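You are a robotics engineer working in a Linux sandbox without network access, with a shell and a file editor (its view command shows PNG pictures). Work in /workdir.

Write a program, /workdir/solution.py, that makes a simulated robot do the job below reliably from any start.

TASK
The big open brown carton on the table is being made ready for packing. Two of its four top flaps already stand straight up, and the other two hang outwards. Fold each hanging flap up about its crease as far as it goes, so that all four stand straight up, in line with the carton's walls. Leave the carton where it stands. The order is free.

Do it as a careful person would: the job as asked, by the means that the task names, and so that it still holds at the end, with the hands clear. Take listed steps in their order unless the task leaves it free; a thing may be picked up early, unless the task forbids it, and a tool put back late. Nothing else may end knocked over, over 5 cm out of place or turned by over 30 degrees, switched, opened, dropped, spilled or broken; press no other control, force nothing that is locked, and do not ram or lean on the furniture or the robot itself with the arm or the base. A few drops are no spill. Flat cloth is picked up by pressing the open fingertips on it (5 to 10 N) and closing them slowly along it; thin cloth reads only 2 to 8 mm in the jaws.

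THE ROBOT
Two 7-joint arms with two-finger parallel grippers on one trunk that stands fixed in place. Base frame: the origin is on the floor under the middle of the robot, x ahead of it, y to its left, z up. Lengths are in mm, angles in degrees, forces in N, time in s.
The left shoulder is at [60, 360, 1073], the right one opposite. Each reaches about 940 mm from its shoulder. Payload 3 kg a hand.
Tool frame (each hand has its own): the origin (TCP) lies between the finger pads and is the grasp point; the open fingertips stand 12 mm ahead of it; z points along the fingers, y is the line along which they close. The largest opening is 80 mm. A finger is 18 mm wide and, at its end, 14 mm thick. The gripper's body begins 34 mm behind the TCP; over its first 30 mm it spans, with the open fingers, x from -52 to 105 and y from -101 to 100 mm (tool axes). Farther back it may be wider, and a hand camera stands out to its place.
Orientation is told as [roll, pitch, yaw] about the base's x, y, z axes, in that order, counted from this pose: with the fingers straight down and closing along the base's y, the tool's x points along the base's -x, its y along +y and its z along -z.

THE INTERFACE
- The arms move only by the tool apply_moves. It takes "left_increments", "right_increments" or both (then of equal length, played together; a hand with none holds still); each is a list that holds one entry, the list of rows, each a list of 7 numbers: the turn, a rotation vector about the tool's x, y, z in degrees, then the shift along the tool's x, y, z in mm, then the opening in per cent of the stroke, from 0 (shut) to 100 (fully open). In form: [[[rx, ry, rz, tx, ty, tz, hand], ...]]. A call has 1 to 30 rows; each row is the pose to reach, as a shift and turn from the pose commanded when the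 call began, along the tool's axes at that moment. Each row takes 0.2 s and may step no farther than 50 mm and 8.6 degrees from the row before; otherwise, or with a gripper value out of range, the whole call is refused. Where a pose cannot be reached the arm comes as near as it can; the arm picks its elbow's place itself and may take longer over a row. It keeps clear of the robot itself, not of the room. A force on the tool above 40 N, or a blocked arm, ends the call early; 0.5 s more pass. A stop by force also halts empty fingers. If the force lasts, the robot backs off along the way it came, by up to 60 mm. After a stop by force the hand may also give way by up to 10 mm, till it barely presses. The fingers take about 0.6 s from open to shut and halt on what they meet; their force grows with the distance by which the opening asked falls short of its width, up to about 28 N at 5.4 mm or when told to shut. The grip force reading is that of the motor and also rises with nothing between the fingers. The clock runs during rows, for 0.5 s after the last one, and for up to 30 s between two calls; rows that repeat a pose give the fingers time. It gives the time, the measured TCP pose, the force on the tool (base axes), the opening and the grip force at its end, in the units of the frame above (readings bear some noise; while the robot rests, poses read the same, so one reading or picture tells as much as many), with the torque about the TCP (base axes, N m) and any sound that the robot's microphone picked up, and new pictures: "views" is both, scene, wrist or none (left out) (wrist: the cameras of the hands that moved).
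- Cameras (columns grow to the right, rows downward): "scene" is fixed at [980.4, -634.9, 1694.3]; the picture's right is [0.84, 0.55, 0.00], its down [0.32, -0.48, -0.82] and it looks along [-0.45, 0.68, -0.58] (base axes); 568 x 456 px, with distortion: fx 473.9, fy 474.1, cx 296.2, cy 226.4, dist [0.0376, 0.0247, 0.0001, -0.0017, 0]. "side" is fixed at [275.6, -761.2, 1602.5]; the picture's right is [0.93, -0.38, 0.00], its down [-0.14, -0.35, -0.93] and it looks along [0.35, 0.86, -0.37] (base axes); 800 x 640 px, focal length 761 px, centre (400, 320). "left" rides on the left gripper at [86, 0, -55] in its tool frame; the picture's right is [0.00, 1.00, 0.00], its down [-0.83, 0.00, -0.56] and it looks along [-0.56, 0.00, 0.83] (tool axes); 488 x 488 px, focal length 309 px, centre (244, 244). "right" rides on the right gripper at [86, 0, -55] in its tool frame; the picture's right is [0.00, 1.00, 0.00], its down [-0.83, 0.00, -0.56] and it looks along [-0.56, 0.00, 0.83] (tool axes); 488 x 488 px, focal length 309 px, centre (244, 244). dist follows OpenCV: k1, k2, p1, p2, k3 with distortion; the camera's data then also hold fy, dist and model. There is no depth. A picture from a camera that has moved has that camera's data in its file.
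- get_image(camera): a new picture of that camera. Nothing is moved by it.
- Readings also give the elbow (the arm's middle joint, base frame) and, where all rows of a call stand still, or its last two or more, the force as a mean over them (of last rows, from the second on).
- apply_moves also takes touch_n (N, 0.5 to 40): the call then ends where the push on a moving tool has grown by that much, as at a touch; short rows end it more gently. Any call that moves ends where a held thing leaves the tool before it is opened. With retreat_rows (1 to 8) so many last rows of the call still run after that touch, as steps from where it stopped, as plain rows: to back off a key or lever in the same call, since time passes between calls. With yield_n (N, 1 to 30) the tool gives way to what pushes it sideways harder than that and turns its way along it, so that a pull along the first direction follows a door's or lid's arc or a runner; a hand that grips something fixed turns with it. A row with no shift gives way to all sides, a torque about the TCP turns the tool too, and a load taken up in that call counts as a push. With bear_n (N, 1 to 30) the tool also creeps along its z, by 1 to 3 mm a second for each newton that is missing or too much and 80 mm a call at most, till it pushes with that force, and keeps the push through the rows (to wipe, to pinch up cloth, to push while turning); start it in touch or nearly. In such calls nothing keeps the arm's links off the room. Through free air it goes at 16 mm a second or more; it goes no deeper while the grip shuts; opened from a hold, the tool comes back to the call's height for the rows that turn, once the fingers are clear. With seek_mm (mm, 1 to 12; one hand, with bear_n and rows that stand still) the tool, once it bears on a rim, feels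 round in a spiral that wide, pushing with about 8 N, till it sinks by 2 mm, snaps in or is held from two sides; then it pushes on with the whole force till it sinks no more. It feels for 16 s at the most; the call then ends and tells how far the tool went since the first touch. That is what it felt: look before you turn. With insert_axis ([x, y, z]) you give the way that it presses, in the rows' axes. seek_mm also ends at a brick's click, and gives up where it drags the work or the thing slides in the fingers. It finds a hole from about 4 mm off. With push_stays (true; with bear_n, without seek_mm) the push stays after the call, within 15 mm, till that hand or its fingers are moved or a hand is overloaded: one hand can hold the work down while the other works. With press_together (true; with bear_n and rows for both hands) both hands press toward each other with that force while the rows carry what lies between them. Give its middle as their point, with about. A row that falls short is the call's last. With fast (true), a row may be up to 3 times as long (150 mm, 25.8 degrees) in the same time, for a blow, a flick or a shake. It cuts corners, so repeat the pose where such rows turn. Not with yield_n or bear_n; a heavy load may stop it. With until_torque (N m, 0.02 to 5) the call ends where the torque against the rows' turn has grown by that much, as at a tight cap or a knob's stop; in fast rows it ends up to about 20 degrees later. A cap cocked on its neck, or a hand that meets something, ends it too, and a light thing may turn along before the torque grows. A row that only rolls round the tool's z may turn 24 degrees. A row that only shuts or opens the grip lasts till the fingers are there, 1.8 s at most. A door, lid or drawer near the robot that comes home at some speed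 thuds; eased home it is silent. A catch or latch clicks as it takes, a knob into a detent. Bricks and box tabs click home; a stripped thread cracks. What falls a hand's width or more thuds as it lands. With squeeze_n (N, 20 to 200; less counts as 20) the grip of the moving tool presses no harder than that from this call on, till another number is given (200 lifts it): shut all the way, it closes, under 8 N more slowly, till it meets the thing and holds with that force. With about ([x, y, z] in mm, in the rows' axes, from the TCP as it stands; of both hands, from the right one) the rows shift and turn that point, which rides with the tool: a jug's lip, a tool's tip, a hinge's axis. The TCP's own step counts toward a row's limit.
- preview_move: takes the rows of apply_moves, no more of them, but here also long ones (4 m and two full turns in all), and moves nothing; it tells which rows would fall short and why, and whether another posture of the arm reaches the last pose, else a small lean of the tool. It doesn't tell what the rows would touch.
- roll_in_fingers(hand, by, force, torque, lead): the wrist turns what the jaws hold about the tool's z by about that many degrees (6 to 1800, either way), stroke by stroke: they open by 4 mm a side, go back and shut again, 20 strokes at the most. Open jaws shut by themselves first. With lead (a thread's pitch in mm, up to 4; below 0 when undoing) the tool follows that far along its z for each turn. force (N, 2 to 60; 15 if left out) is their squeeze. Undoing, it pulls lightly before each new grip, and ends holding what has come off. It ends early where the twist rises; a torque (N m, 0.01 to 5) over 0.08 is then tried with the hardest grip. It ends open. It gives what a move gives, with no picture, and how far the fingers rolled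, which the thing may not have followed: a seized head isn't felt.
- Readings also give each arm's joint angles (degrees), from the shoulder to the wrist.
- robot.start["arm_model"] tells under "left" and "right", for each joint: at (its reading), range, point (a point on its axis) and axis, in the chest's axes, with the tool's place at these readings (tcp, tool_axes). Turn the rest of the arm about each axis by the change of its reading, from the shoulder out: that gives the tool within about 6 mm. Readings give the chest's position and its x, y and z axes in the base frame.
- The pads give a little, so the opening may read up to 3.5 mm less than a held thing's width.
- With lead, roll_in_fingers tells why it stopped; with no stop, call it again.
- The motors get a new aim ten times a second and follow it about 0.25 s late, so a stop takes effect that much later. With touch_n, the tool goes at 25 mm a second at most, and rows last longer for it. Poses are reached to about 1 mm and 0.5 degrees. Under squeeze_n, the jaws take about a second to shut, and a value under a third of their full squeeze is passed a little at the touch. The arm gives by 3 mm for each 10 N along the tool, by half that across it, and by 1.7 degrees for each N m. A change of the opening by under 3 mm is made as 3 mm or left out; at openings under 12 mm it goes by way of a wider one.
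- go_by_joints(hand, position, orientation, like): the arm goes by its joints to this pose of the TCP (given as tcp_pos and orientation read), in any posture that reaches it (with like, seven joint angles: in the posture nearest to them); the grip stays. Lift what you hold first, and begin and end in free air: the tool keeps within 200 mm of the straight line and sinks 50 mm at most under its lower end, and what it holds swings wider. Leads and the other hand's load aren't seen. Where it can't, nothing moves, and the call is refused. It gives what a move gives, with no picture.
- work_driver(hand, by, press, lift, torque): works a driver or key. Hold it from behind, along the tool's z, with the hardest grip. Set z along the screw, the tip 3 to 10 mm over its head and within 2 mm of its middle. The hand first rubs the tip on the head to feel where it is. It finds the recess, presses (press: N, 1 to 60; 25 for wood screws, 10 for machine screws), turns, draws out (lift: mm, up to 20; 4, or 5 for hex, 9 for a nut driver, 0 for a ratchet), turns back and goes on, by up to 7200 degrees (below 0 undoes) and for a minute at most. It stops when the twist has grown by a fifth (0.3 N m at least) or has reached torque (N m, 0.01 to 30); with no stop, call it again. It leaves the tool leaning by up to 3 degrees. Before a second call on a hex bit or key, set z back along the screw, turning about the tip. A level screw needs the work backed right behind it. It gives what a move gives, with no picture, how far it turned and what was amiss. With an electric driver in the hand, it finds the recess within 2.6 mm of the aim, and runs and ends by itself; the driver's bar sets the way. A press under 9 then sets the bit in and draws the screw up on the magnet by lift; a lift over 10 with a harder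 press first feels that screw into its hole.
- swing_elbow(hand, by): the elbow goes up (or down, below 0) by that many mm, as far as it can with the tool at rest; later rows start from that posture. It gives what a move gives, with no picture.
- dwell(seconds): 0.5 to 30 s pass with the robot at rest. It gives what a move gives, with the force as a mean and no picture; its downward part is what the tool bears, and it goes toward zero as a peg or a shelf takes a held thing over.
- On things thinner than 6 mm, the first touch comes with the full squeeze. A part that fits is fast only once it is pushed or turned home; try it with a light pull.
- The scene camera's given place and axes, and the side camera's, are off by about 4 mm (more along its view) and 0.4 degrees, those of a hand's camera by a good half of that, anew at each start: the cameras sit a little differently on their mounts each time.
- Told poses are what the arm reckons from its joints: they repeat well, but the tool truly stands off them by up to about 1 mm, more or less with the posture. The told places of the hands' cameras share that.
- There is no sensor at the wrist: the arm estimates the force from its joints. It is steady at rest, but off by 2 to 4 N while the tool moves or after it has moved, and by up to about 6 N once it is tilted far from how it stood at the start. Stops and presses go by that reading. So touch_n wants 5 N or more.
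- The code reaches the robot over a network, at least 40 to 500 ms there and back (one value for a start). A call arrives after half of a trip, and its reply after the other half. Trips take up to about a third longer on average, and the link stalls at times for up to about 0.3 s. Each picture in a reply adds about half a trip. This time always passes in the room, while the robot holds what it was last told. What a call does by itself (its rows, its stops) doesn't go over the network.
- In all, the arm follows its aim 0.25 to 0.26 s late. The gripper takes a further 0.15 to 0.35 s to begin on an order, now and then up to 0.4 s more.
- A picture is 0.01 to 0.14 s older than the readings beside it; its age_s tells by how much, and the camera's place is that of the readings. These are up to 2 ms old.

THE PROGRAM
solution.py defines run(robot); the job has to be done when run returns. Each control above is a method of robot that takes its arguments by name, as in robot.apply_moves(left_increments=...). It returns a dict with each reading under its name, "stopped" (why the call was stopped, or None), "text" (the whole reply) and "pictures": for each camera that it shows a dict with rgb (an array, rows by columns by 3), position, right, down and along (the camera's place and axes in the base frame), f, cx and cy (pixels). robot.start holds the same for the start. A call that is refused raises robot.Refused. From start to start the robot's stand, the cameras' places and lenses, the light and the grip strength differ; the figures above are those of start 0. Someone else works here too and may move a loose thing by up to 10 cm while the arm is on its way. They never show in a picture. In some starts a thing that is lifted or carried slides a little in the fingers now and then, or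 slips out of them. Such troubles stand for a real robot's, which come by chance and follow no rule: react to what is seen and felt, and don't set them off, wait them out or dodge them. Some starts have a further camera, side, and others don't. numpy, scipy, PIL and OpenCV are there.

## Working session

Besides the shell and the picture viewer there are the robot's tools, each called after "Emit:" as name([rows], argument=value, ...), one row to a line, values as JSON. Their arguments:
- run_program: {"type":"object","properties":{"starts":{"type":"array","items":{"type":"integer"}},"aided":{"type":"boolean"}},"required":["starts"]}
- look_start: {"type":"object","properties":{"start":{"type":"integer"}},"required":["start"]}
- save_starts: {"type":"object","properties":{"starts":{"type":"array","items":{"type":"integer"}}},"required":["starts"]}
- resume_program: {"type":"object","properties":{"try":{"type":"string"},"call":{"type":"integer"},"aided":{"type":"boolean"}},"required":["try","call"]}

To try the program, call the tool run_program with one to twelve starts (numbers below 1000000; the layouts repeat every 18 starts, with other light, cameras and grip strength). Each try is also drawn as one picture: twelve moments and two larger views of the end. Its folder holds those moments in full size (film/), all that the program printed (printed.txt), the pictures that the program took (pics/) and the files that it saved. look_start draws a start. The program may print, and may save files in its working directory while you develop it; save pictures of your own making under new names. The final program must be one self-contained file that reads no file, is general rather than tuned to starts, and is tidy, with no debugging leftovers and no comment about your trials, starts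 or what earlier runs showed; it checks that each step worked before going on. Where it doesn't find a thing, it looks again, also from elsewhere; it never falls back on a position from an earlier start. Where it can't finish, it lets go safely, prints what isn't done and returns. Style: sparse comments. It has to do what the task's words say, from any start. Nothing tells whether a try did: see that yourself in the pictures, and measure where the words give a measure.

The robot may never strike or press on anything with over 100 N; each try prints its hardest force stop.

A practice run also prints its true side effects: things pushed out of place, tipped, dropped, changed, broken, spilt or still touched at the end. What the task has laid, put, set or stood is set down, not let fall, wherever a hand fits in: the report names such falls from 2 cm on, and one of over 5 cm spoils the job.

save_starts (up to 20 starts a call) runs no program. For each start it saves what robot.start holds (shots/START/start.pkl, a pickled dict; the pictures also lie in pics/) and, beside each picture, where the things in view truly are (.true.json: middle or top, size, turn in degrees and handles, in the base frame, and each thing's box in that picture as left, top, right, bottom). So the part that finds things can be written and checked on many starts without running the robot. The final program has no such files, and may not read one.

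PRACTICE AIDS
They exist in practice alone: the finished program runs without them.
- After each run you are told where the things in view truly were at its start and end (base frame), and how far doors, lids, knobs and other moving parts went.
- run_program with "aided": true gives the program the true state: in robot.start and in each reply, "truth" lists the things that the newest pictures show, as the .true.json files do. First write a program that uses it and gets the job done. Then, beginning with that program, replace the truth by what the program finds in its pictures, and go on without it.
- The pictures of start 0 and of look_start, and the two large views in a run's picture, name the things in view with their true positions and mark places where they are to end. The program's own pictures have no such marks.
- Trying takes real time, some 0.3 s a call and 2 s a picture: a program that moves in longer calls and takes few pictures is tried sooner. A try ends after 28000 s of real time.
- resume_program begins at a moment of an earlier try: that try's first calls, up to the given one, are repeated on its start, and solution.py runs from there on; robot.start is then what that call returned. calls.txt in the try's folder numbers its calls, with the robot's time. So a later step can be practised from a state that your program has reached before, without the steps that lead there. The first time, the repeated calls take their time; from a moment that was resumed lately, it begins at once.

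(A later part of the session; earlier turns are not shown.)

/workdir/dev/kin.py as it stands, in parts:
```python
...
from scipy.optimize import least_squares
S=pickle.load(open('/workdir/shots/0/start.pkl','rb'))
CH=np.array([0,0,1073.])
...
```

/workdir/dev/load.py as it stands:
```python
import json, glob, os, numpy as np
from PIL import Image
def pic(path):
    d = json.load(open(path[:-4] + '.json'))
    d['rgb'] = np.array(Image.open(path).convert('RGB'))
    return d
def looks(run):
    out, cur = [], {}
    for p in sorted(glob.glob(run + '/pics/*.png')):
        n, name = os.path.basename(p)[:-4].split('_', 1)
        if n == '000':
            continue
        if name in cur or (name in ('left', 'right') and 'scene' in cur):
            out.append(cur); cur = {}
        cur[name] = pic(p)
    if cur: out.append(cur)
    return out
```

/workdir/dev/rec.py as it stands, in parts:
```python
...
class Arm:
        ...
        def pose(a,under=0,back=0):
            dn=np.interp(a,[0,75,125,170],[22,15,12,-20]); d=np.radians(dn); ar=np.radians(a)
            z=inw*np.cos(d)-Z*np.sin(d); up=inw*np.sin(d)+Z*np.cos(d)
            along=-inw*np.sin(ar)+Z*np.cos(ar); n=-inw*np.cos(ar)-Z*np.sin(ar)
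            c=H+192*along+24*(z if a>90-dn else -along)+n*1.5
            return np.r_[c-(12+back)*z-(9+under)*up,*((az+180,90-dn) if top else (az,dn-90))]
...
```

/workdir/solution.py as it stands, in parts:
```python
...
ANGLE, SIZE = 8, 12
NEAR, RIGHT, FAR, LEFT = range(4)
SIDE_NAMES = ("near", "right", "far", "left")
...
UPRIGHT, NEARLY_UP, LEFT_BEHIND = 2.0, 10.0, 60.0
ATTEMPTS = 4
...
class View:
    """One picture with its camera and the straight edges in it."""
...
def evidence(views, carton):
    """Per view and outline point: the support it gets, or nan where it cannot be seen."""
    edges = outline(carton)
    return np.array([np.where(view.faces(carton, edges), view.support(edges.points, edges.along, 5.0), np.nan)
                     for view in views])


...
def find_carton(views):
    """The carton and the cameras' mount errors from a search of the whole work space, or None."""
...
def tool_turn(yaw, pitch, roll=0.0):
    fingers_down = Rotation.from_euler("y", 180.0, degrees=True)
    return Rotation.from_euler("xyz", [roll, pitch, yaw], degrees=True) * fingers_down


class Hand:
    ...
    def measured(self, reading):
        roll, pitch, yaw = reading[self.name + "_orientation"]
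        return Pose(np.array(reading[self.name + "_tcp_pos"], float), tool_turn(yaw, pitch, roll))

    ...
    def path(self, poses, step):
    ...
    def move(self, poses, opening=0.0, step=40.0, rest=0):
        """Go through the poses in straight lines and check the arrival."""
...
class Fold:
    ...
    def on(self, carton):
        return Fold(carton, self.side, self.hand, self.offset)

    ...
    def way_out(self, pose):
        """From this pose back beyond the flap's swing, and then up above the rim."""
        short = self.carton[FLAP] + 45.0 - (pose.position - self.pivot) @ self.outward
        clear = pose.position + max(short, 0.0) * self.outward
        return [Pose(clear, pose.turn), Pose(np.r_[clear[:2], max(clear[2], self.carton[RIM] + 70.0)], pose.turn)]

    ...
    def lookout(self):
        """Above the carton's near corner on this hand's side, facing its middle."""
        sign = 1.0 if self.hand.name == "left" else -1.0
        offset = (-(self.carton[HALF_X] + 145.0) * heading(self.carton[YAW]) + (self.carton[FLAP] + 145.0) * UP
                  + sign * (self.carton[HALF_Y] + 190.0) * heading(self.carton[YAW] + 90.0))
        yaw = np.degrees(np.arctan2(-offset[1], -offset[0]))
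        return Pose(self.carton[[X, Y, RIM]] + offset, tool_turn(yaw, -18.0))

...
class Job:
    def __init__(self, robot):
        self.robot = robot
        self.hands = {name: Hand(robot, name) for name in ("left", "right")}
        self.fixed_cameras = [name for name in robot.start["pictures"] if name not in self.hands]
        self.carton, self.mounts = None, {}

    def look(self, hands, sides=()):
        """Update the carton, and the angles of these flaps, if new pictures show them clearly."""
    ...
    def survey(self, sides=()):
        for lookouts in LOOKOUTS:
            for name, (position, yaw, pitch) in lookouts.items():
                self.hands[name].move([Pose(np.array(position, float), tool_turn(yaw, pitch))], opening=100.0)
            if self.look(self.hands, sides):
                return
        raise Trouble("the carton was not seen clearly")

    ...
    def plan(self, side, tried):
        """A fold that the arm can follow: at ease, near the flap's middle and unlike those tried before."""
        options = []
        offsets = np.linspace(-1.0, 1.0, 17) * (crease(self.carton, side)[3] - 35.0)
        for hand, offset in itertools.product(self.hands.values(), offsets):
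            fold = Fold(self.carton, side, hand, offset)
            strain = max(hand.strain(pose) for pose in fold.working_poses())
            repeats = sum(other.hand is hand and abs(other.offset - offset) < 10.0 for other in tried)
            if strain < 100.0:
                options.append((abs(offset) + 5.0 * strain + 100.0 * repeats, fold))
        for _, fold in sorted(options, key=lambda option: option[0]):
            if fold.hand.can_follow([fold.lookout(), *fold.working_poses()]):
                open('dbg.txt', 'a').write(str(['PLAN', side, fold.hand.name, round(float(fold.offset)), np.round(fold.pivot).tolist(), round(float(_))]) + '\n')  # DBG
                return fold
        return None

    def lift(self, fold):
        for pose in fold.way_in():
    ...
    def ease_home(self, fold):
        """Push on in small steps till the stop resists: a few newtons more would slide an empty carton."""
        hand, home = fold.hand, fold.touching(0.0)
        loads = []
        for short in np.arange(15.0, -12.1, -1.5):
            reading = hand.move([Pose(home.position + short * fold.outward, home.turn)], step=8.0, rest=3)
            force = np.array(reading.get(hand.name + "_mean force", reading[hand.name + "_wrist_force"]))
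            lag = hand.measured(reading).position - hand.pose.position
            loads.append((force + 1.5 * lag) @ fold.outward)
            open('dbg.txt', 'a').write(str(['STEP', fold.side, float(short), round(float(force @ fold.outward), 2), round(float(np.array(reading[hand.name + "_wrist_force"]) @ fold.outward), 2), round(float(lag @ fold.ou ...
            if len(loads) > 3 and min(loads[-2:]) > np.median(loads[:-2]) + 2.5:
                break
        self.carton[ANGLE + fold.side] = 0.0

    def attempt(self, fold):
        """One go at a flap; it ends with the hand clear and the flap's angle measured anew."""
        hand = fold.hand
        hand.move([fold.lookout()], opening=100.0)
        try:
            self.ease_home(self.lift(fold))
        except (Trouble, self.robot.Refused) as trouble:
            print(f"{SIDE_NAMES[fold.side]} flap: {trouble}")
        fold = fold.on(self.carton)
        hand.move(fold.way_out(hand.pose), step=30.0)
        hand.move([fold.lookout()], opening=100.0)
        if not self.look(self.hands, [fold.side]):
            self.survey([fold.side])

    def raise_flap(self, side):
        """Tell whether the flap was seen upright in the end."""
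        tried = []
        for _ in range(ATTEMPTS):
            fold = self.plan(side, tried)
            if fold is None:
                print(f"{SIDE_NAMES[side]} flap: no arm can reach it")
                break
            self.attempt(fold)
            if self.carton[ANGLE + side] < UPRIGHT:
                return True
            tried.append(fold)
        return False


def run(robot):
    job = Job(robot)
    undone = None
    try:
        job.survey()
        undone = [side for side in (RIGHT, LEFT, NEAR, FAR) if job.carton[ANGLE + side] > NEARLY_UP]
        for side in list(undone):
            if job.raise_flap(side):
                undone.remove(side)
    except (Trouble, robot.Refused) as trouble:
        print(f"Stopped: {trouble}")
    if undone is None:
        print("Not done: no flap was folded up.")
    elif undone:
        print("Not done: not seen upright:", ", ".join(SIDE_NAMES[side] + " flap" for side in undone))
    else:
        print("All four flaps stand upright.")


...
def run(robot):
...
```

```bash
cd /workdir && cp dev/sol_v4.py solution.py && python - <<'EOF'
import glob, ast, numpy as np
two,one,fl=[],[],[]
for r in sorted(glob.glob('runs/0*/dbg.txt')):
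    rows=[ast.literal_eval(l) for l in open(r) if l.startswith("['LOOK")]
    for x in rows:
        (two if 'right' in x[1] and 'left' in x[1] else one).append(x[5])
        fl+=[x[6][s] for s in x[2]]
    if '012_' in r:
        a=[x for x in rows if abs(x[3][0]-850)>15][0][3]; b=rows[-1][3]
        print(r, np.round(np.array(b[:3])-a[:3],1))
print('two',np.percentile(two,[0,2,10,50]),'one',np.percentile(one,[0,2,10,50]),'flap',np.percentile(np.array(fl),[0,2,10,50],axis=0))
EOF
cat > dev/t4.py <<'EOF'
import sys; sys.path[:0]=['/workdir','/workdir/dev']
from load import *
import solution as S, glob, cv2
from multiprocessing import Pool
cv2.setNumThreads(1)
def spoil(p,kind,rng):
    im=p['rgb'].astype(np.float32)
    if kind=='dark': im=im*0.5+rng.normal(0,3,im.shape)
    if kind=='blur': im=cv2.GaussianBlur(im,(0,0),1.3)+rng.normal(0,3,im.shape)
    if kind=='bright': im=im*np.array([1.3,1.6,1.9])
    return dict(p,rgb=np.clip(im,0,255).astype(np.uint8))
def one(r):
    L=looks(r); out=[]; rng=np.random.default_rng(0)
    for kind in ('none','dark','blur','bright'):
        views=[S.View(n,spoil(p,kind,rng)) for n,p in L[0].items() if n!='side']
        c,m=S.find_carton(views)
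        e=S.evidence(views,c)
        out.append('%s %-6s %s | %.2f'%(r[-7:],kind,' '.join('%6.0f'%v for v in c),np.nanmean(e[:2])))
    return '\n'.join(out)
if __name__=='__main__':
    with Pool(2) as p:
        for o in p.imap(one,sorted(glob.glob('runs/00[67]_*'))): print(o)
EOF
OMP_NUM_THREADS=1 python dev/t4.py
```

```text
runs/012_start38/dbg.txt [2.7 0.3 0.3]
runs/012_start39/dbg.txt [ 1.8  3.4 -0.3]
runs/012_start40/dbg.txt [ 3.   3.5 -0.7]
runs/012_start41/dbg.txt [2.8 0.  0.1]
runs/012_start42/dbg.txt [ 2.2  1.2 -0.1]
runs/012_start44/dbg.txt [ 1.2  1.3 -0.2]
runs/012_start45/dbg.txt [1.5 0.8 0.2]
runs/012_start46/dbg.txt [ 1.   2.1 -0.3]
two [0.65   0.6624 0.72   0.82  ] one [0.62   0.6844 0.75   0.88  ] flap [[ 29.     0.6 ]
 [ 38.08   0.64]
 [ 71.6    0.68]
 [119.     0.79]]
start18 none      848     97     -0   1130    255    236    191     12    125    125      1     -2 | 0.91
start18 dark      848     97     -0   1130    255    236    191     12    125    125      1     -2 | 0.86
start18 blur      849     96     -0   1129    257    236    192     11    125    125     -1      3 | 0.79
start18 bright    847     97     -0   1130    255    237    191     12    125    125      1     -2 | 0.92
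start19 none      849    198     -0   1133    257    237    192     13    125    125      1     -1 | 0.78
start19 dark      848    198     -0   1133    256    237    191     13    125    125      1     -1 | 0.75
start19 blur      849    198     -0   1131    258    238    192     12    125    125      0     -1 | 0.69
start19 bright    848    198     -0   1133    256    237    192     13    125    125      1     -1 | 0.80
start20 none      846    147      0   1135    257    238    192     13    125    124      1     -2 | 0.78
start20 dark      845    147      0   1135    257    239    192     13    126    124      1     -3 | 0.71
start20 blur      845    146      0   1133    257    238    192     11    125    125      0     -3 | 0.68
start20 bright    845    147      0   1135    257    239    192     13    126    124      1     -3 | 0.77
start21 none      848    100     -0   1134    256    236    191     12    125    124      1     -1 | 0.85
start21 dark      848    100     -0   1134    256    237    191     12    125    125      1     -1 | 0.80
start21 blur      847     98     -0   1133    256    236    191     12    125    125      0     -1 | 0.73
start21 bright    848    100     -0   1135    256    237    191     12    126    124      1     -2 | 0.87
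start22 none      856    198     -0   1127    258    238    192     12    125    125      1     -0 | 0.81
start22 dark      856    198     -0   1127    258    237    192     12    125    125      1     -0 | 0.77
start22 blur      856    197     -0   1126    259    238    193     11    125    125      0     -0 | 0.71
start22 bright    856    199      0   1127    258    237    192     12    125    125      1     -0 | 0.82
start23 none      849    151      0   1132    256    238    191     13    125    125      0     -1 | 0.86
start23 dark      849    150      0   1132    256    238    191     13    125    125      0     -1 | 0.82
start23 blur      849    150     -0   1130    257    237    192     12    125    125     -0     -1 | 0.73
start23 bright    848    150      0   1132    256    238    191     13    125    125      1     -1 | 0.83
start24 none      851     99      0   1134    257    237    191     13    125    125      1     -1 | 0.89
start24 dark      851     99      0   1133    257    237    191     13    125    125      1     -2 | 0.79
start24 blur      851     98     -0   1132    258    237    193     11    126    125     -1     -1 | 0.74
start24 bright    851     99      0   1134    257    237    191     13    125    125      1     -1 | 0.92
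start25 none      851    202      0   1129    257    237    192     13    125    125      0     -1 | 0.80
start25 dark      851    202      0   1129    257    237    192     13    125    125      0     -1 | 0.77
start25 blur      852    202      0   1127    258    237    192     12    125    125     -0     -1 | 0.77
start25 bright    851    202      0   1129    257    237    192     13    125    125      0     -1 | 0.78
start26 none      848    151      0   1132    256    237    191     13    125    125      1     -2 | 0.87
start26 dark      848    151      0   1132    256    237    191     13    125    125      1     -2 | 0.82
start26 blur      847    151      0   1131    256    237    191     12    126    125     -0     -3 | 0.76
start26 bright    848    151      0   1132    256    237    191     13    126    125      1     -2 | 0.88
start27 none      848    102      0   1134    257    238    191     13    125    125      1     -1 | 0.83
start27 dark      848    102      0   1134    257    238    191     13    125    125      1     -1 | 0.80
start27 blur      847    101      0   1135    257    239    192     14    126    126     -1     -1 | 0.76
start27 bright    848    102      0   1135    256    238    191     13    125    125      1     -1 | 0.84
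start28 none      846    199      0   1133    257    238    192     13    125    125      1     -1 | 0.81
start28 dark      846    199      0   1133    257    238    192     13    125    125      1     -1 | 0.74
start28 blur      846    198      0   1131    258    238    192     12    125    125      1     -1 | 0.72
start28 bright    846    199      0   1133    257    238    192     13    125    125      1     -1 | 0.80
start29 none      853    147     -0   1133    258    238    193     12    125    125      1     -2 | 0.88
start29 dark      853    147     -0   1132    258    238    193     13    125    125      0     -2 | 0.87
start29 blur      855    147     -0   1130    260    238    194     11    126    125     -1     -4 | 0.76
start29 bright    853    147     -0   1133    258    238    193     12    125    125      0     -2 | 0.91
start30 none      849    203      0   1132    256    238    192     13    125    125      1     -1 | 0.76
start30 dark      850    203      0   1132    257    238    192     13    125    125      0     -1 | 0.73
start30 blur      852    202      0   1129    258    238    192     11    125    125      0     -1 | 0.74
start30 bright    849    203      0   1132    256    238    192     13    126    125      0     -1 | 0.81
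start31 none      848    151      0   1132    256    237    191     12    125    124      1     -0 | 0.81
start31 dark      848    151      0   1132    256    237    191     12    125    124      1     -0 | 0.70
start31 blur      848    150     -0   1131    257    237    192     11    126    125      0      0 | 0.69
start31 bright    848    151      0   1132    256    237    191     12    125    124      1      0 | 0.80
start32 none      850    151      0   1135    258    238    192     13    126    124      0     -1 | 0.86
start32 dark      850    151      0   1134    258    238    192     13    125    124      1     -1 | 0.78
start32 blur      850    150      0   1134    259    238    193     12    126    125     -0     -2 | 0.73
start32 bright    850    151      0   1135    258    238    192     13    126    124      1     -1 | 0.86
```

```bash
cd /workdir && cat > dev/mock.py <<'EOF'
import sys,os,pickle,warnings; sys.path[:0]=['/workdir','/workdir/dev']
from load import *
import solution as S
from scipy.spatial.transform import Rotation as R
L=looks('/workdir/runs/009_start25'); M=looks('/workdir/runs/009_start36')
os.chdir('/tmp')
class Mock:
    class Refused(Exception): pass
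    def __init__(s,mode):
        s.mode=mode; s.start=pickle.load(open('/workdir/shots/0/start.pkl','rb')); s.n=0; s.shots=0
        s.pose={h:(np.array(s.start[h+'_tcp_pos']),S.tool_turn(*s.start[h+'_orientation'][::-1])) for h in ('left','right')}
    def preview_move(s,**k):
        assert 1<=len(list(k.values())[0][0])<=30
        return {'text':'right hand would fall short: row 5' if s.mode=='unreach' else 'every row is in reach'}
    def apply_moves(s,**k):
        s.n+=1; (key,(rows,)),=k.items(); h=key.split('_')[0]; rows=np.array(rows)
        assert 1<=len(rows)<=30
        prev=np.vstack([np.zeros(7),rows[:-1]])
        assert np.linalg.norm(rows[:,3:6]-prev[:,3:6],axis=1).max()<=50
        assert np.degrees((R.from_rotvec(prev[:,:3],degrees=True).inv()*R.from_rotvec(rows[:,:3],degrees=True)).magnitude()).max()<=8.6
        if s.mode=='refuse' and s.n==6: raise s.Refused('no')
        stop='force' if s.mode=='stop' and s.n in (6,) else None
        if s.mode=='stop2' and s.n in (6,7): stop='force'
        row=rows[len(rows)//2] if stop else rows[-1]
        p,t=s.pose[h]; s.pose[h]=(p+t.apply(row[3:6]),t*R.from_rotvec(row[:3],degrees=True))
        out={'stopped':stop}
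        for h,(p,t) in s.pose.items():
            out[h+'_tcp_pos']=p.tolist(); out[h+'_orientation']=(t*R.from_euler('y',180,degrees=True).inv()).as_euler('xyz',degrees=True).tolist(); out[h+'_wrist_force']=[0,0,0]
        return out
    def get_image(s,camera):
        p=dict(L[0][camera]); rng=np.random.default_rng(s.n); s.shots+=1
        if s.mode=='black' or (s.mode=='lost' and s.shots>4): p['rgb']=p['rgb']*0
        if s.mode=='noise': p['rgb']=rng.integers(0,255,p['rgb'].shape,dtype=np.uint8)
        if s.mode=='flip': p['rgb']=p['rgb'][::-1].copy()
        if s.mode=='room': p['rgb']=np.array(Image.fromarray(L[0]['side']['rgb'][:330,:(400 if camera=='left' else 800)]).resize(p['rgb'].shape[1::-1]))
        return {'pictures':{camera:p}}
for mode in sys.argv[1:]:
    print('==',mode); open('dbg.txt','w').close(); m=Mock(mode); S.run(m); print('moves',m.n,{h:p.round().tolist() for h,(p,t) in m.pose.items()})
    print([eval(l.replace('nan','None'))[5] for l in open('dbg.txt') if 'LOOK' in l][:6])
EOF
OMP_NUM_THREADS=1 python -W ignore dev/mock.py black noise flip room lost unreach refuse stop stop2 2>&1 | cut -c1-200
```

```text
== black
Stopped: the carton was not seen clearly
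Not done: no flap was folded up.
moves 6 {'left': [320.0, 150.0, 1550.0], 'right': [360.0, -430.0, 1510.0]}
[]
== noise
Stopped: the carton was not seen clearly
Not done: no flap was folded up.
moves 6 {'left': [320.0, 150.0, 1550.0], 'right': [360.0, -430.0, 1510.0]}
[]
== flip
Stopped: the carton was not seen clearly
Not done: no flap was folded up.
moves 6 {'left': [320.0, 150.0, 1550.0], 'right': [360.0, -430.0, 1510.0]}
[0.03, 0.03, 0.03]
== room
Stopped: the carton was not seen clearly
Not done: no flap was folded up.
moves 6 {'left': [320.0, 150.0, 1550.0], 'right': [360.0, -430.0, 1510.0]}
[0.05, 0.05, 0.05]
== lost
right flap: the carton was lost from sight
Stopped: the carton was not seen clearly
Not done: not seen upright: right flap, near flap
moves 12 {'left': [320.0, 150.0, 1550.0], 'right': [360.0, -430.0, 1510.0]}
[0.81, 0.0, 0.0, 0.0, 0.0, 0.0]
== unreach
right flap: no arm can reach it
near flap: no arm can reach it
Not done: not seen upright: right flap, near flap
moves 2 {'left': [380.0, 330.0, 1530.0], 'right': [450.0, -330.0, 1480.0]}
[0.81]
== refuse
right flap: no
right flap: the flap did not follow the fingers
right flap: the flap did not follow the fingers
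right flap: the flap did not follow the fingers
near flap: the flap did not follow the fingers
near flap: the flap did not follow the fingers
near flap: the flap did not follow the fingers
near flap: the flap did not follow the fingers
Not done: not seen upright: right flap, near flap
moves 50 {'left': [380.0, 330.0, 1530.0], 'right': [450.0, -226.0, 1466.0]}
[0.81, 0.9, 0.9, 0.81, 0.9, 0.9]
== stop
right flap: the right hand did not arrive (force)
right flap: the flap did not follow the fingers
right flap: the flap did not follow the fingers
right flap: the flap did not follow the fingers
near flap: the flap did not follow the fingers
near flap: the flap did not follow the fingers
near flap: the flap did not follow the fingers
near flap: the flap did not follow the fingers
Not done: not seen upright: right flap, near flap
moves 50 {'left': [380.0, 330.0, 1530.0], 'right': [450.0, -226.0, 1466.0]}
[0.81, 0.9, 0.9, 0.81, 0.9, 0.9]
== stop2
right flap: the right hand did not arrive (force)
Stopped: the right hand did not arrive (force)
Not done: not seen upright: right flap, near flap
moves 7 {'left': [380.0, 330.0, 1530.0], 'right': [721.0, -273.0, 1164.0]}
[0.81, 0.9, 0.9]
```

```bash
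cd /workdir && python - <<'EOF'
s=open('dev/sol_v4.py').read()
s=s.replace("        self.carton, self.mounts = None, {}\n","        self.carton, self.mounts, self.undone = None, {}, None\n")
s=s.replace("""            repeats = sum(other.hand is hand and abs(other.offset - offset) < 10.0 for other in tried)
""","""            repeats = sum(old.side == side and old.hand is hand and abs(old.offset - offset) < 10.0 for old in tried)
""")
s=s.replace("""                return fold
        return None
""","""                return fold
        print(f"{SIDE_NAMES[side]} flap: no arm can reach it")
        return None
""")
s=s[:s.index('    def attempt(self, fold):')]+'''    def attempt(self, fold):
        """One go at a flap; it ends with the hand clear and looking at the carton."""
        hand = fold.hand
        hand.move([fold.lookout()], opening=100.0)
        try:
            self.ease_home(self.lift(fold))
        except (Trouble, self.robot.Refused) as trouble:
            print(f"{SIDE_NAMES[fold.side]} flap: {trouble}")
        fold = fold.on(self.carton)
        hand.move(fold.way_out(hand.pose), step=30.0)
        hand.move([fold.lookout()], opening=100.0)

    def work(self):
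        """Take the hanging flaps in turn until all of them are seen upright together."""
        self.survey()
        self.undone = hanging = [side for side in (RIGHT, LEFT, NEAR, FAR) if self.carton[ANGLE + side] > NEARLY_UP]
        tried = []
        for side in hanging * ATTEMPTS:
            fold = self.plan(side, tried) if side in self.undone else None
            if fold is None:
                continue
            self.attempt(fold)
            tried.append(fold)
            if not self.look(self.hands, hanging):
                self.survey(hanging)
            self.undone = [flap for flap in hanging if self.carton[ANGLE + flap] > UPRIGHT]


def run(robot):
    job = Job(robot)
    try:
        job.work()
    except (Trouble, robot.Refused) as trouble:
        print(f"Stopped: {trouble}")
    if job.undone is None:
        print("Not done: no flap was folded up.")
    elif job.undone:
        print("Not done: not seen upright:", ", ".join(SIDE_NAMES[side] + " flap" for side in job.undone))
    else:
        print("All four flaps stand upright.")
'''
open('dev/sol_v5.py','w').write(s)
clean=''.join(l for l in s.splitlines(True) if '# DBG' not in l)
open('dev/final.py','w').write(clean)
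open('solution.py','w').write(s.replace("(RIGHT, LEFT, NEAR, FAR) if","(NEAR, RIGHT, LEFT, FAR) if"))
EOF
OMP_NUM_THREADS=1 python -W ignore dev/mock.py lost unreach stop2 2>&1 | cut -c1-200; sed -n '/^class Hand/,$p' dev/final.py; awk 'length>120' dev/final.py; python -m pyflakes dev/final.py 2>&1 | head
```

```text
== lost
near flap: the carton was lost from sight
Stopped: the carton was not seen clearly
Not done: not seen upright: near flap, right flap
moves 12 {'left': [320.0, 150.0, 1550.0], 'right': [360.0, -430.0, 1510.0]}
[0.81, 0.0, 0.0, 0.0, 0.0, 0.0]
== unreach
near flap: no arm can reach it
right flap: no arm can reach it
near flap: no arm can reach it
right flap: no arm can reach it
near flap: no arm can reach it
right flap: no arm can reach it
near flap: no arm can reach it
right flap: no arm can reach it
Not done: not seen upright: near flap, right flap
moves 2 {'left': [380.0, 330.0, 1530.0], 'right': [450.0, -330.0, 1480.0]}
[0.81]
== stop2
near flap: the right hand did not arrive (force)
Stopped: the right hand did not arrive (force)
Not done: not seen upright: near flap, right flap
moves 7 {'left': [380.0, 330.0, 1530.0], 'right': [357.0, 107.0, 1165.0]}
[0.81, 0.9, 0.9]
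class Hand:
    """One arm, with the pose that it was last told to hold."""

    def __init__(self, robot, name):
        self.robot, self.name = robot, name
        self.other = "left" if name == "right" else "right"
        start = robot.start
        self.shoulder, self.other_shoulder = (
            start["chest position"] + np.dot(start["arm_model"][arm]["point"][0], start["chest axes"])
            for arm in (name, self.other))
        self.pose = self.measured(start)

    def measured(self, reading):
        roll, pitch, yaw = reading[self.name + "_orientation"]
        return Pose(np.array(reading[self.name + "_tcp_pos"], float), tool_turn(yaw, pitch, roll))

    def strain(self, pose):
        """How far the wrist would be out of easy reach, or too near the other arm."""
        wrist = pose.position - pose.turn.apply([0.0, 0.0, WRIST_BEHIND])
        reach = np.linalg.norm(wrist - self.shoulder)
        gap = np.linalg.norm((wrist - self.other_shoulder)[:2])
        return max(0.0, EASY_REACH[0] - reach, reach - EASY_REACH[1], ARM_GAP - gap)

    def path(self, poses, step):
        path = [self.pose]
        for pose in poses:
            last = path[-1]
            shift, turn = pose.position - last.position, (last.turn.inv() * pose.turn).as_rotvec()
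            count = int(max(np.linalg.norm(shift) / step, np.degrees(np.linalg.norm(turn)) / 7.0)) + 1
            path += [Pose(last.position + share * shift, last.turn * Rotation.from_rotvec(share * turn))
                     for share in np.arange(1, count + 1) / count]
        return path[1:]

    def increments(self, path, opening):
        back = self.pose.turn.inv()
        rows = [np.r_[(back * pose.turn).as_rotvec(degrees=True), back.apply(pose.position - self.pose.position),
                      opening].tolist() for pose in path]
        return {self.name + "_increments": [rows]}

    def can_follow(self, poses):
        path = self.path(poses, 40.0)
        reply = self.robot.preview_move(**self.increments(path[::-(len(path) // MOST_ROWS + 1)][::-1], 0.0))
        return "would fall short" not in reply["text"]

    def move(self, poses, opening=0.0, step=40.0, rest=0):
        """Go through the poses in straight lines and check the arrival."""
        path = self.path(poses, step) + poses[-1:] * rest
        for first in range(0, len(path), MOST_ROWS):
            part = path[first:first + MOST_ROWS]
            reading = self.robot.apply_moves(**self.increments(part, opening))
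            self.pose, reached = part[-1], self.measured(reading)
            if (reading["stopped"] or np.linalg.norm(reached.position - self.pose.position) > 8.0
                    or np.degrees((reached.turn.inv() * self.pose.turn).magnitude()) > 3.0):
                self.pose = reached
                raise Trouble(f"the {self.name} hand did not arrive ({reading['stopped'] or 'it fell short'})")
        return reading


class Fold:
    """The poses with which a hand raises a flap, touching it at an offset from its middle."""

    def __init__(self, carton, side, hand, offset):
        self.carton, self.side, self.hand, self.offset = carton.copy(), side, hand, offset
        middle, self.outward, along, _ = crease(carton, side)
        self.pivot = middle + offset * along

    def on(self, carton):
        return Fold(carton, self.side, self.hand, self.offset)

    def touching(self, angle, below=0.0):
        """The fingers lie under the flap's edge while it is low, and push on its face once it is steep."""
        dip = np.interp(angle, [0.0, 75.0, 125.0, 170.0], [22.0, 15.0, 12.0, -20.0])
        radial, ahead = (self.outward * np.sin(turn) + UP * np.cos(turn) for turn in np.radians([angle, -90.0 - dip]))
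        normal, above = (self.outward * np.cos(turn) - UP * np.sin(turn) for turn in np.radians([angle, -90.0 - dip]))
        tip = self.pivot + self.carton[FLAP] * radial + CARD / 2 * normal
        tip += OVERLAP * (ahead if angle > 90.0 - dip else -radial)
        yaw = self.carton[YAW] + 90.0 * self.side
        # At the near flap the hand works with its camera on top, which keeps the wrist off its limits.
        turn = tool_turn(yaw + 180.0, 90.0 - dip) if self.side == NEAR else tool_turn(yaw, dip - 90.0)
        return Pose(tip - FINGER_AHEAD * ahead - (FINGER_HALF_WIDTH + below) * above, turn)

    def sweep(self):
        """From under the flap along its arc until it is nearly upright."""
        first = max(self.carton[ANGLE + self.side], NEARLY_UP + 4.0)
        return [self.touching(first, below=18.0),
                *(self.touching(angle) for angle in np.r_[np.arange(first, NEARLY_UP, -5.0), NEARLY_UP])]

    def way_out(self, pose):
        """From this pose back beyond the flap's swing, and then up above the rim."""
        short = self.carton[FLAP] + 45.0 - (pose.position - self.pivot) @ self.outward
        clear = pose.position + max(short, 0.0) * self.outward
        return [Pose(clear, pose.turn), Pose(np.r_[clear[:2], max(clear[2], self.carton[RIM] + 70.0)], pose.turn)]

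    def way_in(self):
        return self.way_out(self.sweep()[0])[::-1]

    def lookout(self):
        """Above the carton's near corner on this hand's side, facing its middle."""
        sign = 1.0 if self.hand.name == "left" else -1.0
        offset = (-(self.carton[HALF_X] + 145.0) * heading(self.carton[YAW]) + (self.carton[FLAP] + 145.0) * UP
                  + sign * (self.carton[HALF_Y] + 190.0) * heading(self.carton[YAW] + 90.0))
        yaw = np.degrees(np.arctan2(-offset[1], -offset[0]))
        return Pose(self.carton[[X, Y, RIM]] + offset, tool_turn(yaw, -18.0))

    def working_poses(self):
        return [*self.way_in(), *self.sweep(), self.touching(-4.0)]


class Job:
    def __init__(self, robot):
        self.robot = robot
        self.hands = {name: Hand(robot, name) for name in ("left", "right")}
        self.fixed_cameras = [name for name in robot.start["pictures"] if name not in self.hands]
        self.carton, self.mounts, self.undone = None, {}, None

    def look(self, hands, sides=()):
        """Update the carton, and the angles of these flaps, if new pictures show them clearly."""
        names = [*hands, *self.fixed_cameras]
        views = [View(name, self.robot.get_image(camera=name)["pictures"][name]) for name in names]
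        if self.carton is None:
            fit = find_carton(views)
        else:
            fit = track_carton(views, self.carton, self.mounts, sides), self.mounts
        if fit is None:
            return False
        support, flaps = evidence(views, fit[0]), outline(fit[0]).side
        if not (convincing(support[:len(hands)], 40 * len(hands), 0.5)
                and all(convincing(support[:, flaps == side], 16, 0.35) for side in sides)):
            return False
        self.carton, self.mounts = fit
        return True

    def survey(self, sides=()):
        for lookouts in LOOKOUTS:
            for name, (position, yaw, pitch) in lookouts.items():
                self.hands[name].move([Pose(np.array(position, float), tool_turn(yaw, pitch))], opening=100.0)
            if self.look(self.hands, sides):
                return
        raise Trouble("the carton was not seen clearly")

    def watch(self, fold, sides=()):
        """Check with the idle hand's camera that the carton is still in place; return the fold brought up to date."""
        if not self.look([fold.hand.other], sides):
            raise Trouble("the carton was lost from sight")
        fresh = fold.on(self.carton)
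        if np.linalg.norm(fresh.pivot - fold.pivot) > 15.0:
            raise Trouble("the carton has moved")
        return fresh

    def plan(self, side, tried):
        """A fold that the arm can follow: at ease, near the flap's middle and unlike those tried before."""
        options = []
        offsets = np.linspace(-1.0, 1.0, 17) * (crease(self.carton, side)[3] - 35.0)
        for hand, offset in itertools.product(self.hands.values(), offsets):
            fold = Fold(self.carton, side, hand, offset)
            strain = max(hand.strain(pose) for pose in fold.working_poses())
            repeats = sum(old.side == side and old.hand is hand and abs(old.offset - offset) < 10.0 for old in tried)
            if strain < 100.0:
                options.append((abs(offset) + 5.0 * strain + 100.0 * repeats, fold))
        for _, fold in sorted(options, key=lambda option: option[0]):
            if fold.hand.can_follow([fold.lookout(), *fold.working_poses()]):
                return fold
        print(f"{SIDE_NAMES[side]} flap: no arm can reach it")
        return None

    def lift(self, fold):
        for pose in fold.way_in():
            fold.hand.move([pose], step=35.0)
            fresh = self.watch(fold)
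        fold.hand.move(fresh.sweep(), step=20.0)
        self.carton[ANGLE + fold.side] = NEARLY_UP
        fresh = self.watch(fresh, [fold.side])
        if self.carton[ANGLE + fold.side] > LEFT_BEHIND:
            raise Trouble("the flap did not follow the fingers")
        return fresh

    def ease_home(self, fold):
        """Push on in small steps till the stop resists: a few newtons more would slide an empty carton."""
        hand, home = fold.hand, fold.touching(0.0)
        loads = []
        for short in np.arange(15.0, -12.1, -1.5):
            reading = hand.move([Pose(home.position + short * fold.outward, home.turn)], step=8.0, rest=3)
            force = np.array(reading.get(hand.name + "_mean force", reading[hand.name + "_wrist_force"]))
            lag = hand.measured(reading).position - hand.pose.position
            loads.append((force + 1.5 * lag) @ fold.outward)
            if len(loads) > 3 and min(loads[-2:]) > np.median(loads[:-2]) + 2.5:
                break
        self.carton[ANGLE + fold.side] = 0.0

    def attempt(self, fold):
        """One go at a flap; it ends with the hand clear and looking at the carton."""
        hand = fold.hand
        hand.move([fold.lookout()], opening=100.0)
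        try:
            self.ease_home(self.lift(fold))
        except (Trouble, self.robot.Refused) as trouble:
            print(f"{SIDE_NAMES[fold.side]} flap: {trouble}")
        fold = fold.on(self.carton)
        hand.move(fold.way_out(hand.pose), step=30.0)
        hand.move([fold.lookout()], opening=100.0)

    def work(self):
        """Take the hanging flaps in turn until all of them are seen upright together."""
        self.survey()
        self.undone = hanging = [side for side in (RIGHT, LEFT, NEAR, FAR) if self.carton[ANGLE + side] > NEARLY_UP]
        tried = []
        for side in hanging * ATTEMPTS:
            fold = self.plan(side, tried) if side in self.undone else None
            if fold is None:
                continue
            self.attempt(fold)
            tried.append(fold)
            if not self.look(self.hands, hanging):
                self.survey(hanging)
            self.undone = [flap for flap in hanging if self.carton[ANGLE + flap] > UPRIGHT]


def run(robot):
    job = Job(robot)
    try:
        job.work()
    except (Trouble, robot.Refused) as trouble:
        print(f"Stopped: {trouble}")
    if job.undone is None:
        print("Not done: no flap was folded up.")
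    elif job.undone:
        print("Not done: not seen upright:", ", ".join(SIDE_NAMES[side] + " flap" for side in job.undone))
    else:
        print("All four flaps stand upright.")
python3.13: No module named pyflakes
```

Emit:
run_program(starts=[36,37,38])

```text
start 36: the program ran to its end; ended at 118 s after 74 calls; force stops 0; side effects: none; picture: runs/013_start36/film.png
truly, at the start (base frame, mm): big carton right flap middle [513.0, 100.0, 1076.0], turned to 125.3 degrees (shut 0.0, open 172.0); big carton back flap middle [850.0, -217.0, 1076.0], turned to 125.3 degrees (shut 0.0, open 172.0)
truly, at the end (base frame, mm): big carton right flap middle [594.0, 102.0, 1228.0], turned to -0.0 degrees (shut 0.0, open 172.0); big carton back flap middle [849.0, -135.0, 1228.0], turned to -0.0 degrees (shut 0.0, open 172.0)
truly, parts that move: big carton right flap turns from 0 (shut) to 172 (open) degrees: 125.3 at the start, 0 to 125.3 on the way, -0 at the end; big carton back flap turns from 0 (shut) to 172 (open) degrees: 125.3 at the start, -0 to 125.8 on the way, -0 at the end; big carton front flap turns from 0 (shut) to 172 (open) degrees: -0 at the start, -0 to -0 on the way, -0 at the end
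All four flaps stand upright.

start 37: the program ran to its end; ended at 118 s after 72 calls; force stops 0; side effects: none; picture: runs/013_start37/film.png
truly, at the start (base frame, mm): big carton right flap middle [513.0, 200.0, 1076.0], turned to 125.3 degrees (shut 0.0, open 172.0); big carton back flap middle [850.0, -117.0, 1076.0], turned to 125.3 degrees (shut 0.0, open 172.0)
truly, at the end (base frame, mm): big carton right flap middle [595.0, 200.0, 1228.0], turned to -0.0 degrees (shut 0.0, open 172.0); big carton back flap middle [850.0, -36.0, 1228.0], turned to -0.0 degrees (shut 0.0, open 172.0)
truly, parts that move: big carton right flap turns from 0 (shut) to 172 (open) degrees: 125.3 at the start, -0 to 125.3 on the way, -0 at the end; big carton back flap turns from 0 (shut) to 172 (open) degrees: 125.3 at the start, 0 to 125.9 on the way, -0 at the end; big carton front flap turns from 0 (shut) to 172 (open) degrees: -0 at the start, -0 to -0 on the way, -0 at the end
All four flaps stand upright.

start 38: the program ran to its end; ended at 123 s after 71 calls; force stops 0; side effects: none; picture: runs/013_start38/film.png
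truly, at the start (base frame, mm): big carton right flap middle [513.0, 150.0, 1076.0], turned to 125.3 degrees (shut 0.0, open 172.0); big carton back flap middle [850.0, -167.0, 1076.0], turned to 125.3 degrees (shut 0.0, open 172.0)
truly, at the end (base frame, mm): big carton right flap middle [595.0, 151.0, 1228.0], turned to -0.0 degrees (shut 0.0, open 172.0); big carton back flap middle [850.0, -86.0, 1228.0], turned to -0.0 degrees (shut 0.0, open 172.0)
truly, parts that move: big carton right flap turns from 0 (shut) to 172 (open) degrees: 125.3 at the start, -0 to 125.3 on the way, -0 at the end; big carton back flap turns from 0 (shut) to 172 (open) degrees: 125.3 at the start, -0 to 125.9 on the way, -0 at the end; big carton front flap turns from 0 (shut) to 172 (open) degrees: -0 at the start, -0 to -0 on the way, -0 at the end
All four flaps stand upright.
```

```bash
cd /workdir && cp dev/final.py solution.py && grep -n -E "DBG|open\(|truth" solution.py; sed -n 1,48p solution.py; python -c "import ast;ast.parse(open('solution.py').read());print('ok')"
```

```text
"""Stand the hanging flaps of an open carton upright.

The carton is found by fitting a rim with four flaps to the straight edges in several pictures. Shut
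fingertips then lift each hanging flap along its arc and ease it on until its stop is felt.
Lengths are in mm, angles in degrees, forces in N.
"""
import itertools
from collections import namedtuple

import cv2
import numpy as np
from scipy.ndimage import maximum_filter1d
from scipy.spatial.transform import Rotation

UP = np.array([0.0, 0.0, 1.0])

# A carton is one vector: the rectangle of its creases, its flaps' width and end slots, and their angles from upright.
X, Y, YAW, RIM, HALF_X, HALF_Y, FLAP, SLOT = range(8)
ANGLE, SIZE = 8, 12
NEAR, RIGHT, FAR, LEFT = range(4)
SIDE_NAMES = ("near", "right", "far", "left")
CARD = 3.0  # thickness of the board
CREASE_GAP = 2.0

ROOM_LOW, ROOM_HIGH = np.array([200.0, -700.0, 750.0]), np.array([1500.0, 700.0, 1400.0])
SLANTS = 18  # classes of edge direction in a picture
CHANCE = 0.3  # support that any line gets in a cluttered picture
GRAZING = 0.12  # sine of the angle under which a flap counts as seen edge-on

# Position, yaw and pitch of the left and the right hand for looking over the table.
LOOKOUTS = (
    {"left": ([380, 330, 1530], -20, -18), "right": ([450, -330, 1480], 45, -18)},
    {"left": ([420, 480, 1490], -45, -18), "right": ([340, -120, 1540], 15, -20)},
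    {"left": ([320, 150, 1550], -10, -22), "right": ([360, -430, 1510], 25, -22)},
)
FINGER_AHEAD, FINGER_HALF_WIDTH, WRIST_BEHIND = 12.0, 9.0, 207.0
EASY_REACH = (420.0, 740.0)  # from shoulder to wrist
ARM_GAP = 260.0  # from a wrist to the other arm's column
OVERLAP = 24.0  # how far past a flap's free edge the fingertips go
UPRIGHT, NEARLY_UP, LEFT_BEHIND = 2.0, 10.0, 60.0
ATTEMPTS = 4
MOST_ROWS = 30

Outline = namedtuple("Outline", "points along inward normal side")
Pose = namedtuple("Pose", "position turn")


class Trouble(Exception):
ok
```

Emit:
run_program(starts=[1047,2318,5531,9764,14402,37719,68245,120873,254190,407556,731204,958631])

```text
start 1047: the program ran to its end; ended at 104 s after 72 calls; force stops 0; side effects: none; picture: runs/014_start1047/film.png
truly, at the start (base frame, mm): big carton right flap middle [513.0, 100.0, 1076.0], turned to 125.3 degrees (shut 0.0, open 172.0); big carton back flap middle [850.0, -217.0, 1076.0], turned to 125.3 degrees (shut 0.0, open 172.0)
truly, at the end (base frame, mm): big carton right flap middle [594.0, 104.0, 1228.0], turned to -0.0 degrees (shut 0.0, open 172.0); big carton back flap middle [849.0, -134.0, 1228.0], turned to -0.0 degrees (shut 0.0, open 172.0)
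truly, parts that move: big carton right flap turns from 0 (shut) to 172 (open) degrees: 125.3 at the start, -0 to 125.9 on the way, -0 at the end; big carton back flap turns from 0 (shut) to 172 (open) degrees: 125.3 at the start, -0 to 125.3 on the way, -0 at the end; big carton front flap turns from 0 (shut) to 172 (open) degrees: -0 at the start, -0 to -0 on the way, -0 at the end
All four flaps stand upright.

start 2318: the program ran to its end; ended at 130 s after 72 calls; force stops 0; side effects: none; picture: runs/014_start2318/film.png
truly, at the start (base frame, mm): big carton right flap middle [513.0, 150.0, 1076.0], turned to 125.3 degrees (shut 0.0, open 172.0); big carton back flap middle [850.0, -167.0, 1076.0], turned to 125.3 degrees (shut 0.0, open 172.0)
truly, at the end (base frame, mm): big carton right flap middle [594.0, 151.0, 1228.0], turned to -0.0 degrees (shut 0.0, open 172.0); big carton back flap middle [849.0, -86.0, 1228.0], turned to -0.0 degrees (shut 0.0, open 172.0)
truly, parts that move: big carton right flap turns from 0 (shut) to 172 (open) degrees: 125.3 at the start, -0 to 125.9 on the way, -0 at the end; big carton back flap turns from 0 (shut) to 172 (open) degrees: 125.3 at the start, 0 to 125.3 on the way, -0 at the end; big carton front flap turns from 0 (shut) to 172 (open) degrees: -0 at the start, -0 to -0 on the way, -0 at the end
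All four flaps stand upright.

start 5531: the program ran to its end; ended at 105 s after 74 calls; force stops 0; side effects: none; picture: runs/014_start5531/film.png
truly, at the start (base frame, mm): big carton right flap middle [513.0, 150.0, 1076.0], turned to 125.3 degrees (shut 0.0, open 172.0); big carton back flap middle [850.0, -167.0, 1076.0], turned to 125.3 degrees (shut 0.0, open 172.0)
truly, at the end (base frame, mm): big carton right flap middle [595.0, 151.0, 1228.0], turned to -0.0 degrees (shut 0.0, open 172.0); big carton back flap middle [850.0, -85.0, 1228.0], turned to -0.0 degrees (shut 0.0, open 172.0)
truly, parts that move: big carton right flap turns from 0 (shut) to 172 (open) degrees: 125.3 at the start, -0 to 126 on the way, -0 at the end; big carton back flap turns from 0 (shut) to 172 (open) degrees: 125.3 at the start, 0 to 125.3 on the way, -0 at the end; big carton front flap turns from 0 (shut) to 172 (open) degrees: -0 at the start, -0 to -0 on the way, -0 at the end
All four flaps stand upright.

start 9764: the program ran to its end; ended at 129 s after 71 calls; force stops 0; side effects: none; picture: runs/014_start9764/film.png
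truly, at the start (base frame, mm): big carton right flap middle [513.0, 150.0, 1076.0], turned to 125.3 degrees (shut 0.0, open 172.0); big carton back flap middle [850.0, -167.0, 1076.0], turned to 125.3 degrees (shut 0.0, open 172.0)
truly, at the end (base frame, mm): big carton right flap middle [595.0, 150.0, 1228.0], turned to -0.0 degrees (shut 0.0, open 172.0); big carton back flap middle [851.0, -86.0, 1228.0], turned to -0.0 degrees (shut 0.0, open 172.0)
truly, parts that move: big carton right flap turns from 0 (shut) to 172 (open) degrees: 125.3 at the start, -0 to 126 on the way, -0 at the end; big carton back flap turns from 0 (shut) to 172 (open) degrees: 125.3 at the start, -0 to 125.3 on the way, -0 at the end; big carton front flap turns from 0 (shut) to 172 (open) degrees: -0 at the start, -0 to -0 on the way, -0 at the end
All four flaps stand upright.

start 14402: the program ran to its end; ended at 116 s after 72 calls; force stops 0; side effects: none; picture: runs/014_start14402/film.png
truly, at the start (base frame, mm): big carton right flap middle [513.0, 150.0, 1076.0], turned to 125.3 degrees (shut 0.0, open 172.0); big carton back flap middle [850.0, -167.0, 1076.0], turned to 125.3 degrees (shut 0.0, open 172.0)
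truly, at the end (base frame, mm): big carton right flap middle [595.0, 152.0, 1228.0], turned to -0.0 degrees (shut 0.0, open 172.0); big carton back flap middle [850.0, -85.0, 1228.0], turned to -0.0 degrees (shut 0.0, open 172.0)
truly, parts that move: big carton right flap turns from 0 (shut) to 172 (open) degrees: 125.3 at the start, -0 to 126 on the way, -0 at the end; big carton back flap turns from 0 (shut) to 172 (open) degrees: 125.3 at the start, 0 to 125.3 on the way, -0 at the end; big carton front flap turns from 0 (shut) to 172 (open) degrees: -0 at the start, -0 to -0 on the way, -0 at the end
All four flaps stand upright.

start 37719: the program ran to its end; ended at 97 s after 69 calls; force stops 0; side effects: none; picture: runs/014_start37719/film.png
truly, at the start (base frame, mm): big carton right flap middle [513.0, 100.0, 1076.0], turned to 125.3 degrees (shut 0.0, open 172.0); big carton back flap middle [850.0, -217.0, 1076.0], turned to 125.3 degrees (shut 0.0, open 172.0)
truly, at the end (base frame, mm): big carton right flap middle [595.0, 101.0, 1228.0], turned to -0.0 degrees (shut 0.0, open 172.0); big carton back flap middle [850.0, -135.0, 1228.0], turned to -0.0 degrees (shut 0.0, open 172.0)
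truly, parts that move: big carton right flap turns from 0 (shut) to 172 (open) degrees: 125.3 at the start, -0 to 125.8 on the way, -0 at the end; big carton back flap turns from 0 (shut) to 172 (open) degrees: 125.3 at the start, -0 to 125.3 on the way, -0 at the end; big carton front flap turns from 0 (shut) to 172 (open) degrees: -0 at the start, -0 to -0 on the way, -0 at the end
All four flaps stand upright.

start 68245: the program ran to its end; ended at 103 s after 71 calls; force stops 0; side effects: none; picture: runs/014_start68245/film.png
truly, at the start (base frame, mm): big carton right flap middle [513.0, 200.0, 1076.0], turned to 125.3 degrees (shut 0.0, open 172.0); big carton back flap middle [850.0, -117.0, 1076.0], turned to 125.3 degrees (shut 0.0, open 172.0)
truly, at the end (base frame, mm): big carton right flap middle [595.0, 200.0, 1228.0], turned to -0.0 degrees (shut 0.0, open 172.0); big carton back flap middle [851.0, -36.0, 1228.0], turned to -0.0 degrees (shut 0.0, open 172.0)
truly, parts that move: big carton right flap turns from 0 (shut) to 172 (open) degrees: 125.3 at the start, -0 to 125.9 on the way, -0 at the end; big carton back flap turns from 0 (shut) to 172 (open) degrees: 125.3 at the start, -0 to 125.3 on the way, -0 at the end; big carton front flap turns from 0 (shut) to 172 (open) degrees: -0 at the start, -0 to -0 on the way, -0 at the end
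All four flaps stand upright.

start 120873: the program ran to its end; ended at 105 s after 72 calls; force stops 0; side effects: none; picture: runs/014_start120873/film.png
truly, at the start (base frame, mm): big carton right flap middle [513.0, 100.0, 1076.0], turned to 125.3 degrees (shut 0.0, open 172.0); big carton back flap middle [850.0, -217.0, 1076.0], turned to 125.3 degrees (shut 0.0, open 172.0)
truly, at the end (base frame, mm): big carton right flap middle [594.0, 100.0, 1228.0], turned to -0.0 degrees (shut 0.0, open 172.0); big carton back flap middle [850.0, -136.0, 1228.0], turned to -0.0 degrees (shut 0.0, open 172.0)
truly, parts that move: big carton right flap turns from 0 (shut) to 172 (open) degrees: 125.3 at the start, -0 to 125.9 on the way, -0 at the end; big carton back flap turns from 0 (shut) to 172 (open) degrees: 125.3 at the start, -0 to 125.3 on the way, -0 at the end; big carton front flap turns from 0 (shut) to 172 (open) degrees: -0 at the start, -0 to -0 on the way, -0 at the end
All four flaps stand upright.

start 254190: the program ran to its end; ended at 106 s after 67 calls; force stops 0; side effects: none; picture: runs/014_start254190/film.png
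truly, at the start (base frame, mm): big carton right flap middle [513.0, 200.0, 1076.0], turned to 125.3 degrees (shut 0.0, open 172.0); big carton back flap middle [850.0, -117.0, 1076.0], turned to 125.3 degrees (shut 0.0, open 172.0); big carton front flap middle [850.0, 436.0, 1228.0], turned to -0.0 degrees (shut 0.0, open 172.0)
truly, at the end (base frame, mm): big carton right flap middle [595.0, 199.0, 1228.0], turned to -0.0 degrees (shut 0.0, open 172.0); big carton back flap middle [852.0, -36.0, 1228.0], turned to -0.0 degrees (shut 0.0, open 172.0)
truly, parts that move: big carton right flap turns from 0 (shut) to 172 (open) degrees: 125.3 at the start, -0 to 125.7 on the way, -0 at the end; big carton back flap turns from 0 (shut) to 172 (open) degrees: 125.3 at the start, -0 to 125.3 on the way, -0 at the end; big carton front flap turns from 0 (shut) to 172 (open) degrees: -0 at the start, -0 to -0 on the way, -0 at the end
All four flaps stand upright.

start 407556: the program ran to its end; ended at 120 s after 69 calls; force stops 0; side effects: none; picture: runs/014_start407556/film.png
truly, at the start (base frame, mm): big carton right flap middle [513.0, 100.0, 1076.0], turned to 125.3 degrees (shut 0.0, open 172.0); big carton back flap middle [850.0, -217.0, 1076.0], turned to 125.3 degrees (shut 0.0, open 172.0)
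truly, at the end (base frame, mm): big carton right flap middle [595.0, 102.0, 1228.0], turned to -0.0 degrees (shut 0.0, open 172.0); big carton back flap middle [850.0, -135.0, 1228.0], turned to -0.0 degrees (shut 0.0, open 172.0)
truly, parts that move: big carton right flap turns from 0 (shut) to 172 (open) degrees: 125.3 at the start, -0 to 125.9 on the way, -0 at the end; big carton back flap turns from 0 (shut) to 172 (open) degrees: 125.3 at the start, -0 to 125.3 on the way, -0 at the end; big carton front flap turns from 0 (shut) to 172 (open) degrees: -0 at the start, -0 to -0 on the way, -0 at the end
All four flaps stand upright.

start 731204: the program ran to its end; ended at 101 s after 71 calls; force stops 0; side effects: none; picture: runs/014_start731204/film.png
truly, at the start (base frame, mm): big carton right flap middle [513.0, 150.0, 1076.0], turned to 125.3 degrees (shut 0.0, open 172.0); big carton back flap middle [850.0, -167.0, 1076.0], turned to 125.3 degrees (shut 0.0, open 172.0)
truly, at the end (base frame, mm): big carton right flap middle [595.0, 150.0, 1228.0], turned to -0.0 degrees (shut 0.0, open 172.0); big carton back flap middle [851.0, -86.0, 1228.0], turned to -0.0 degrees (shut 0.0, open 172.0)
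truly, parts that move: big carton right flap turns from 0 (shut) to 172 (open) degrees: 125.3 at the start, -0 to 125.9 on the way, -0 at the end; big carton back flap turns from 0 (shut) to 172 (open) degrees: 125.3 at the start, -0 to 125.3 on the way, -0 at the end; big carton front flap turns from 0 (shut) to 172 (open) degrees: -0 at the start, -0 to -0 on the way, -0 at the end
All four flaps stand upright.

start 958631: the program ran to its end; ended at 113 s after 72 calls; force stops 0; side effects: none; picture: runs/014_start958631/film.png
truly, at the start (base frame, mm): big carton right flap middle [513.0, 150.0, 1076.0], turned to 125.3 degrees (shut 0.0, open 172.0); big carton back flap middle [850.0, -167.0, 1076.0], turned to 125.3 degrees (shut 0.0, open 172.0)
truly, at the end (base frame, mm): big carton right flap middle [594.0, 152.0, 1228.0], turned to -0.0 degrees (shut 0.0, open 172.0); big carton back flap middle [850.0, -85.0, 1228.0], turned to -0.0 degrees (shut 0.0, open 172.0)
truly, parts that move: big carton right flap turns from 0 (shut) to 172 (open) degrees: 125.3 at the start, -0 to 125.9 on the way, -0 at the end; big carton back flap turns from 0 (shut) to 172 (open) degrees: 125.3 at the start, -0 to 125.3 on the way, -0 at the end; big carton front flap turns from 0 (shut) to 172 (open) degrees: -0 at the start, -0 to -0 on the way, -0 at the end
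All four flaps stand upright.
```

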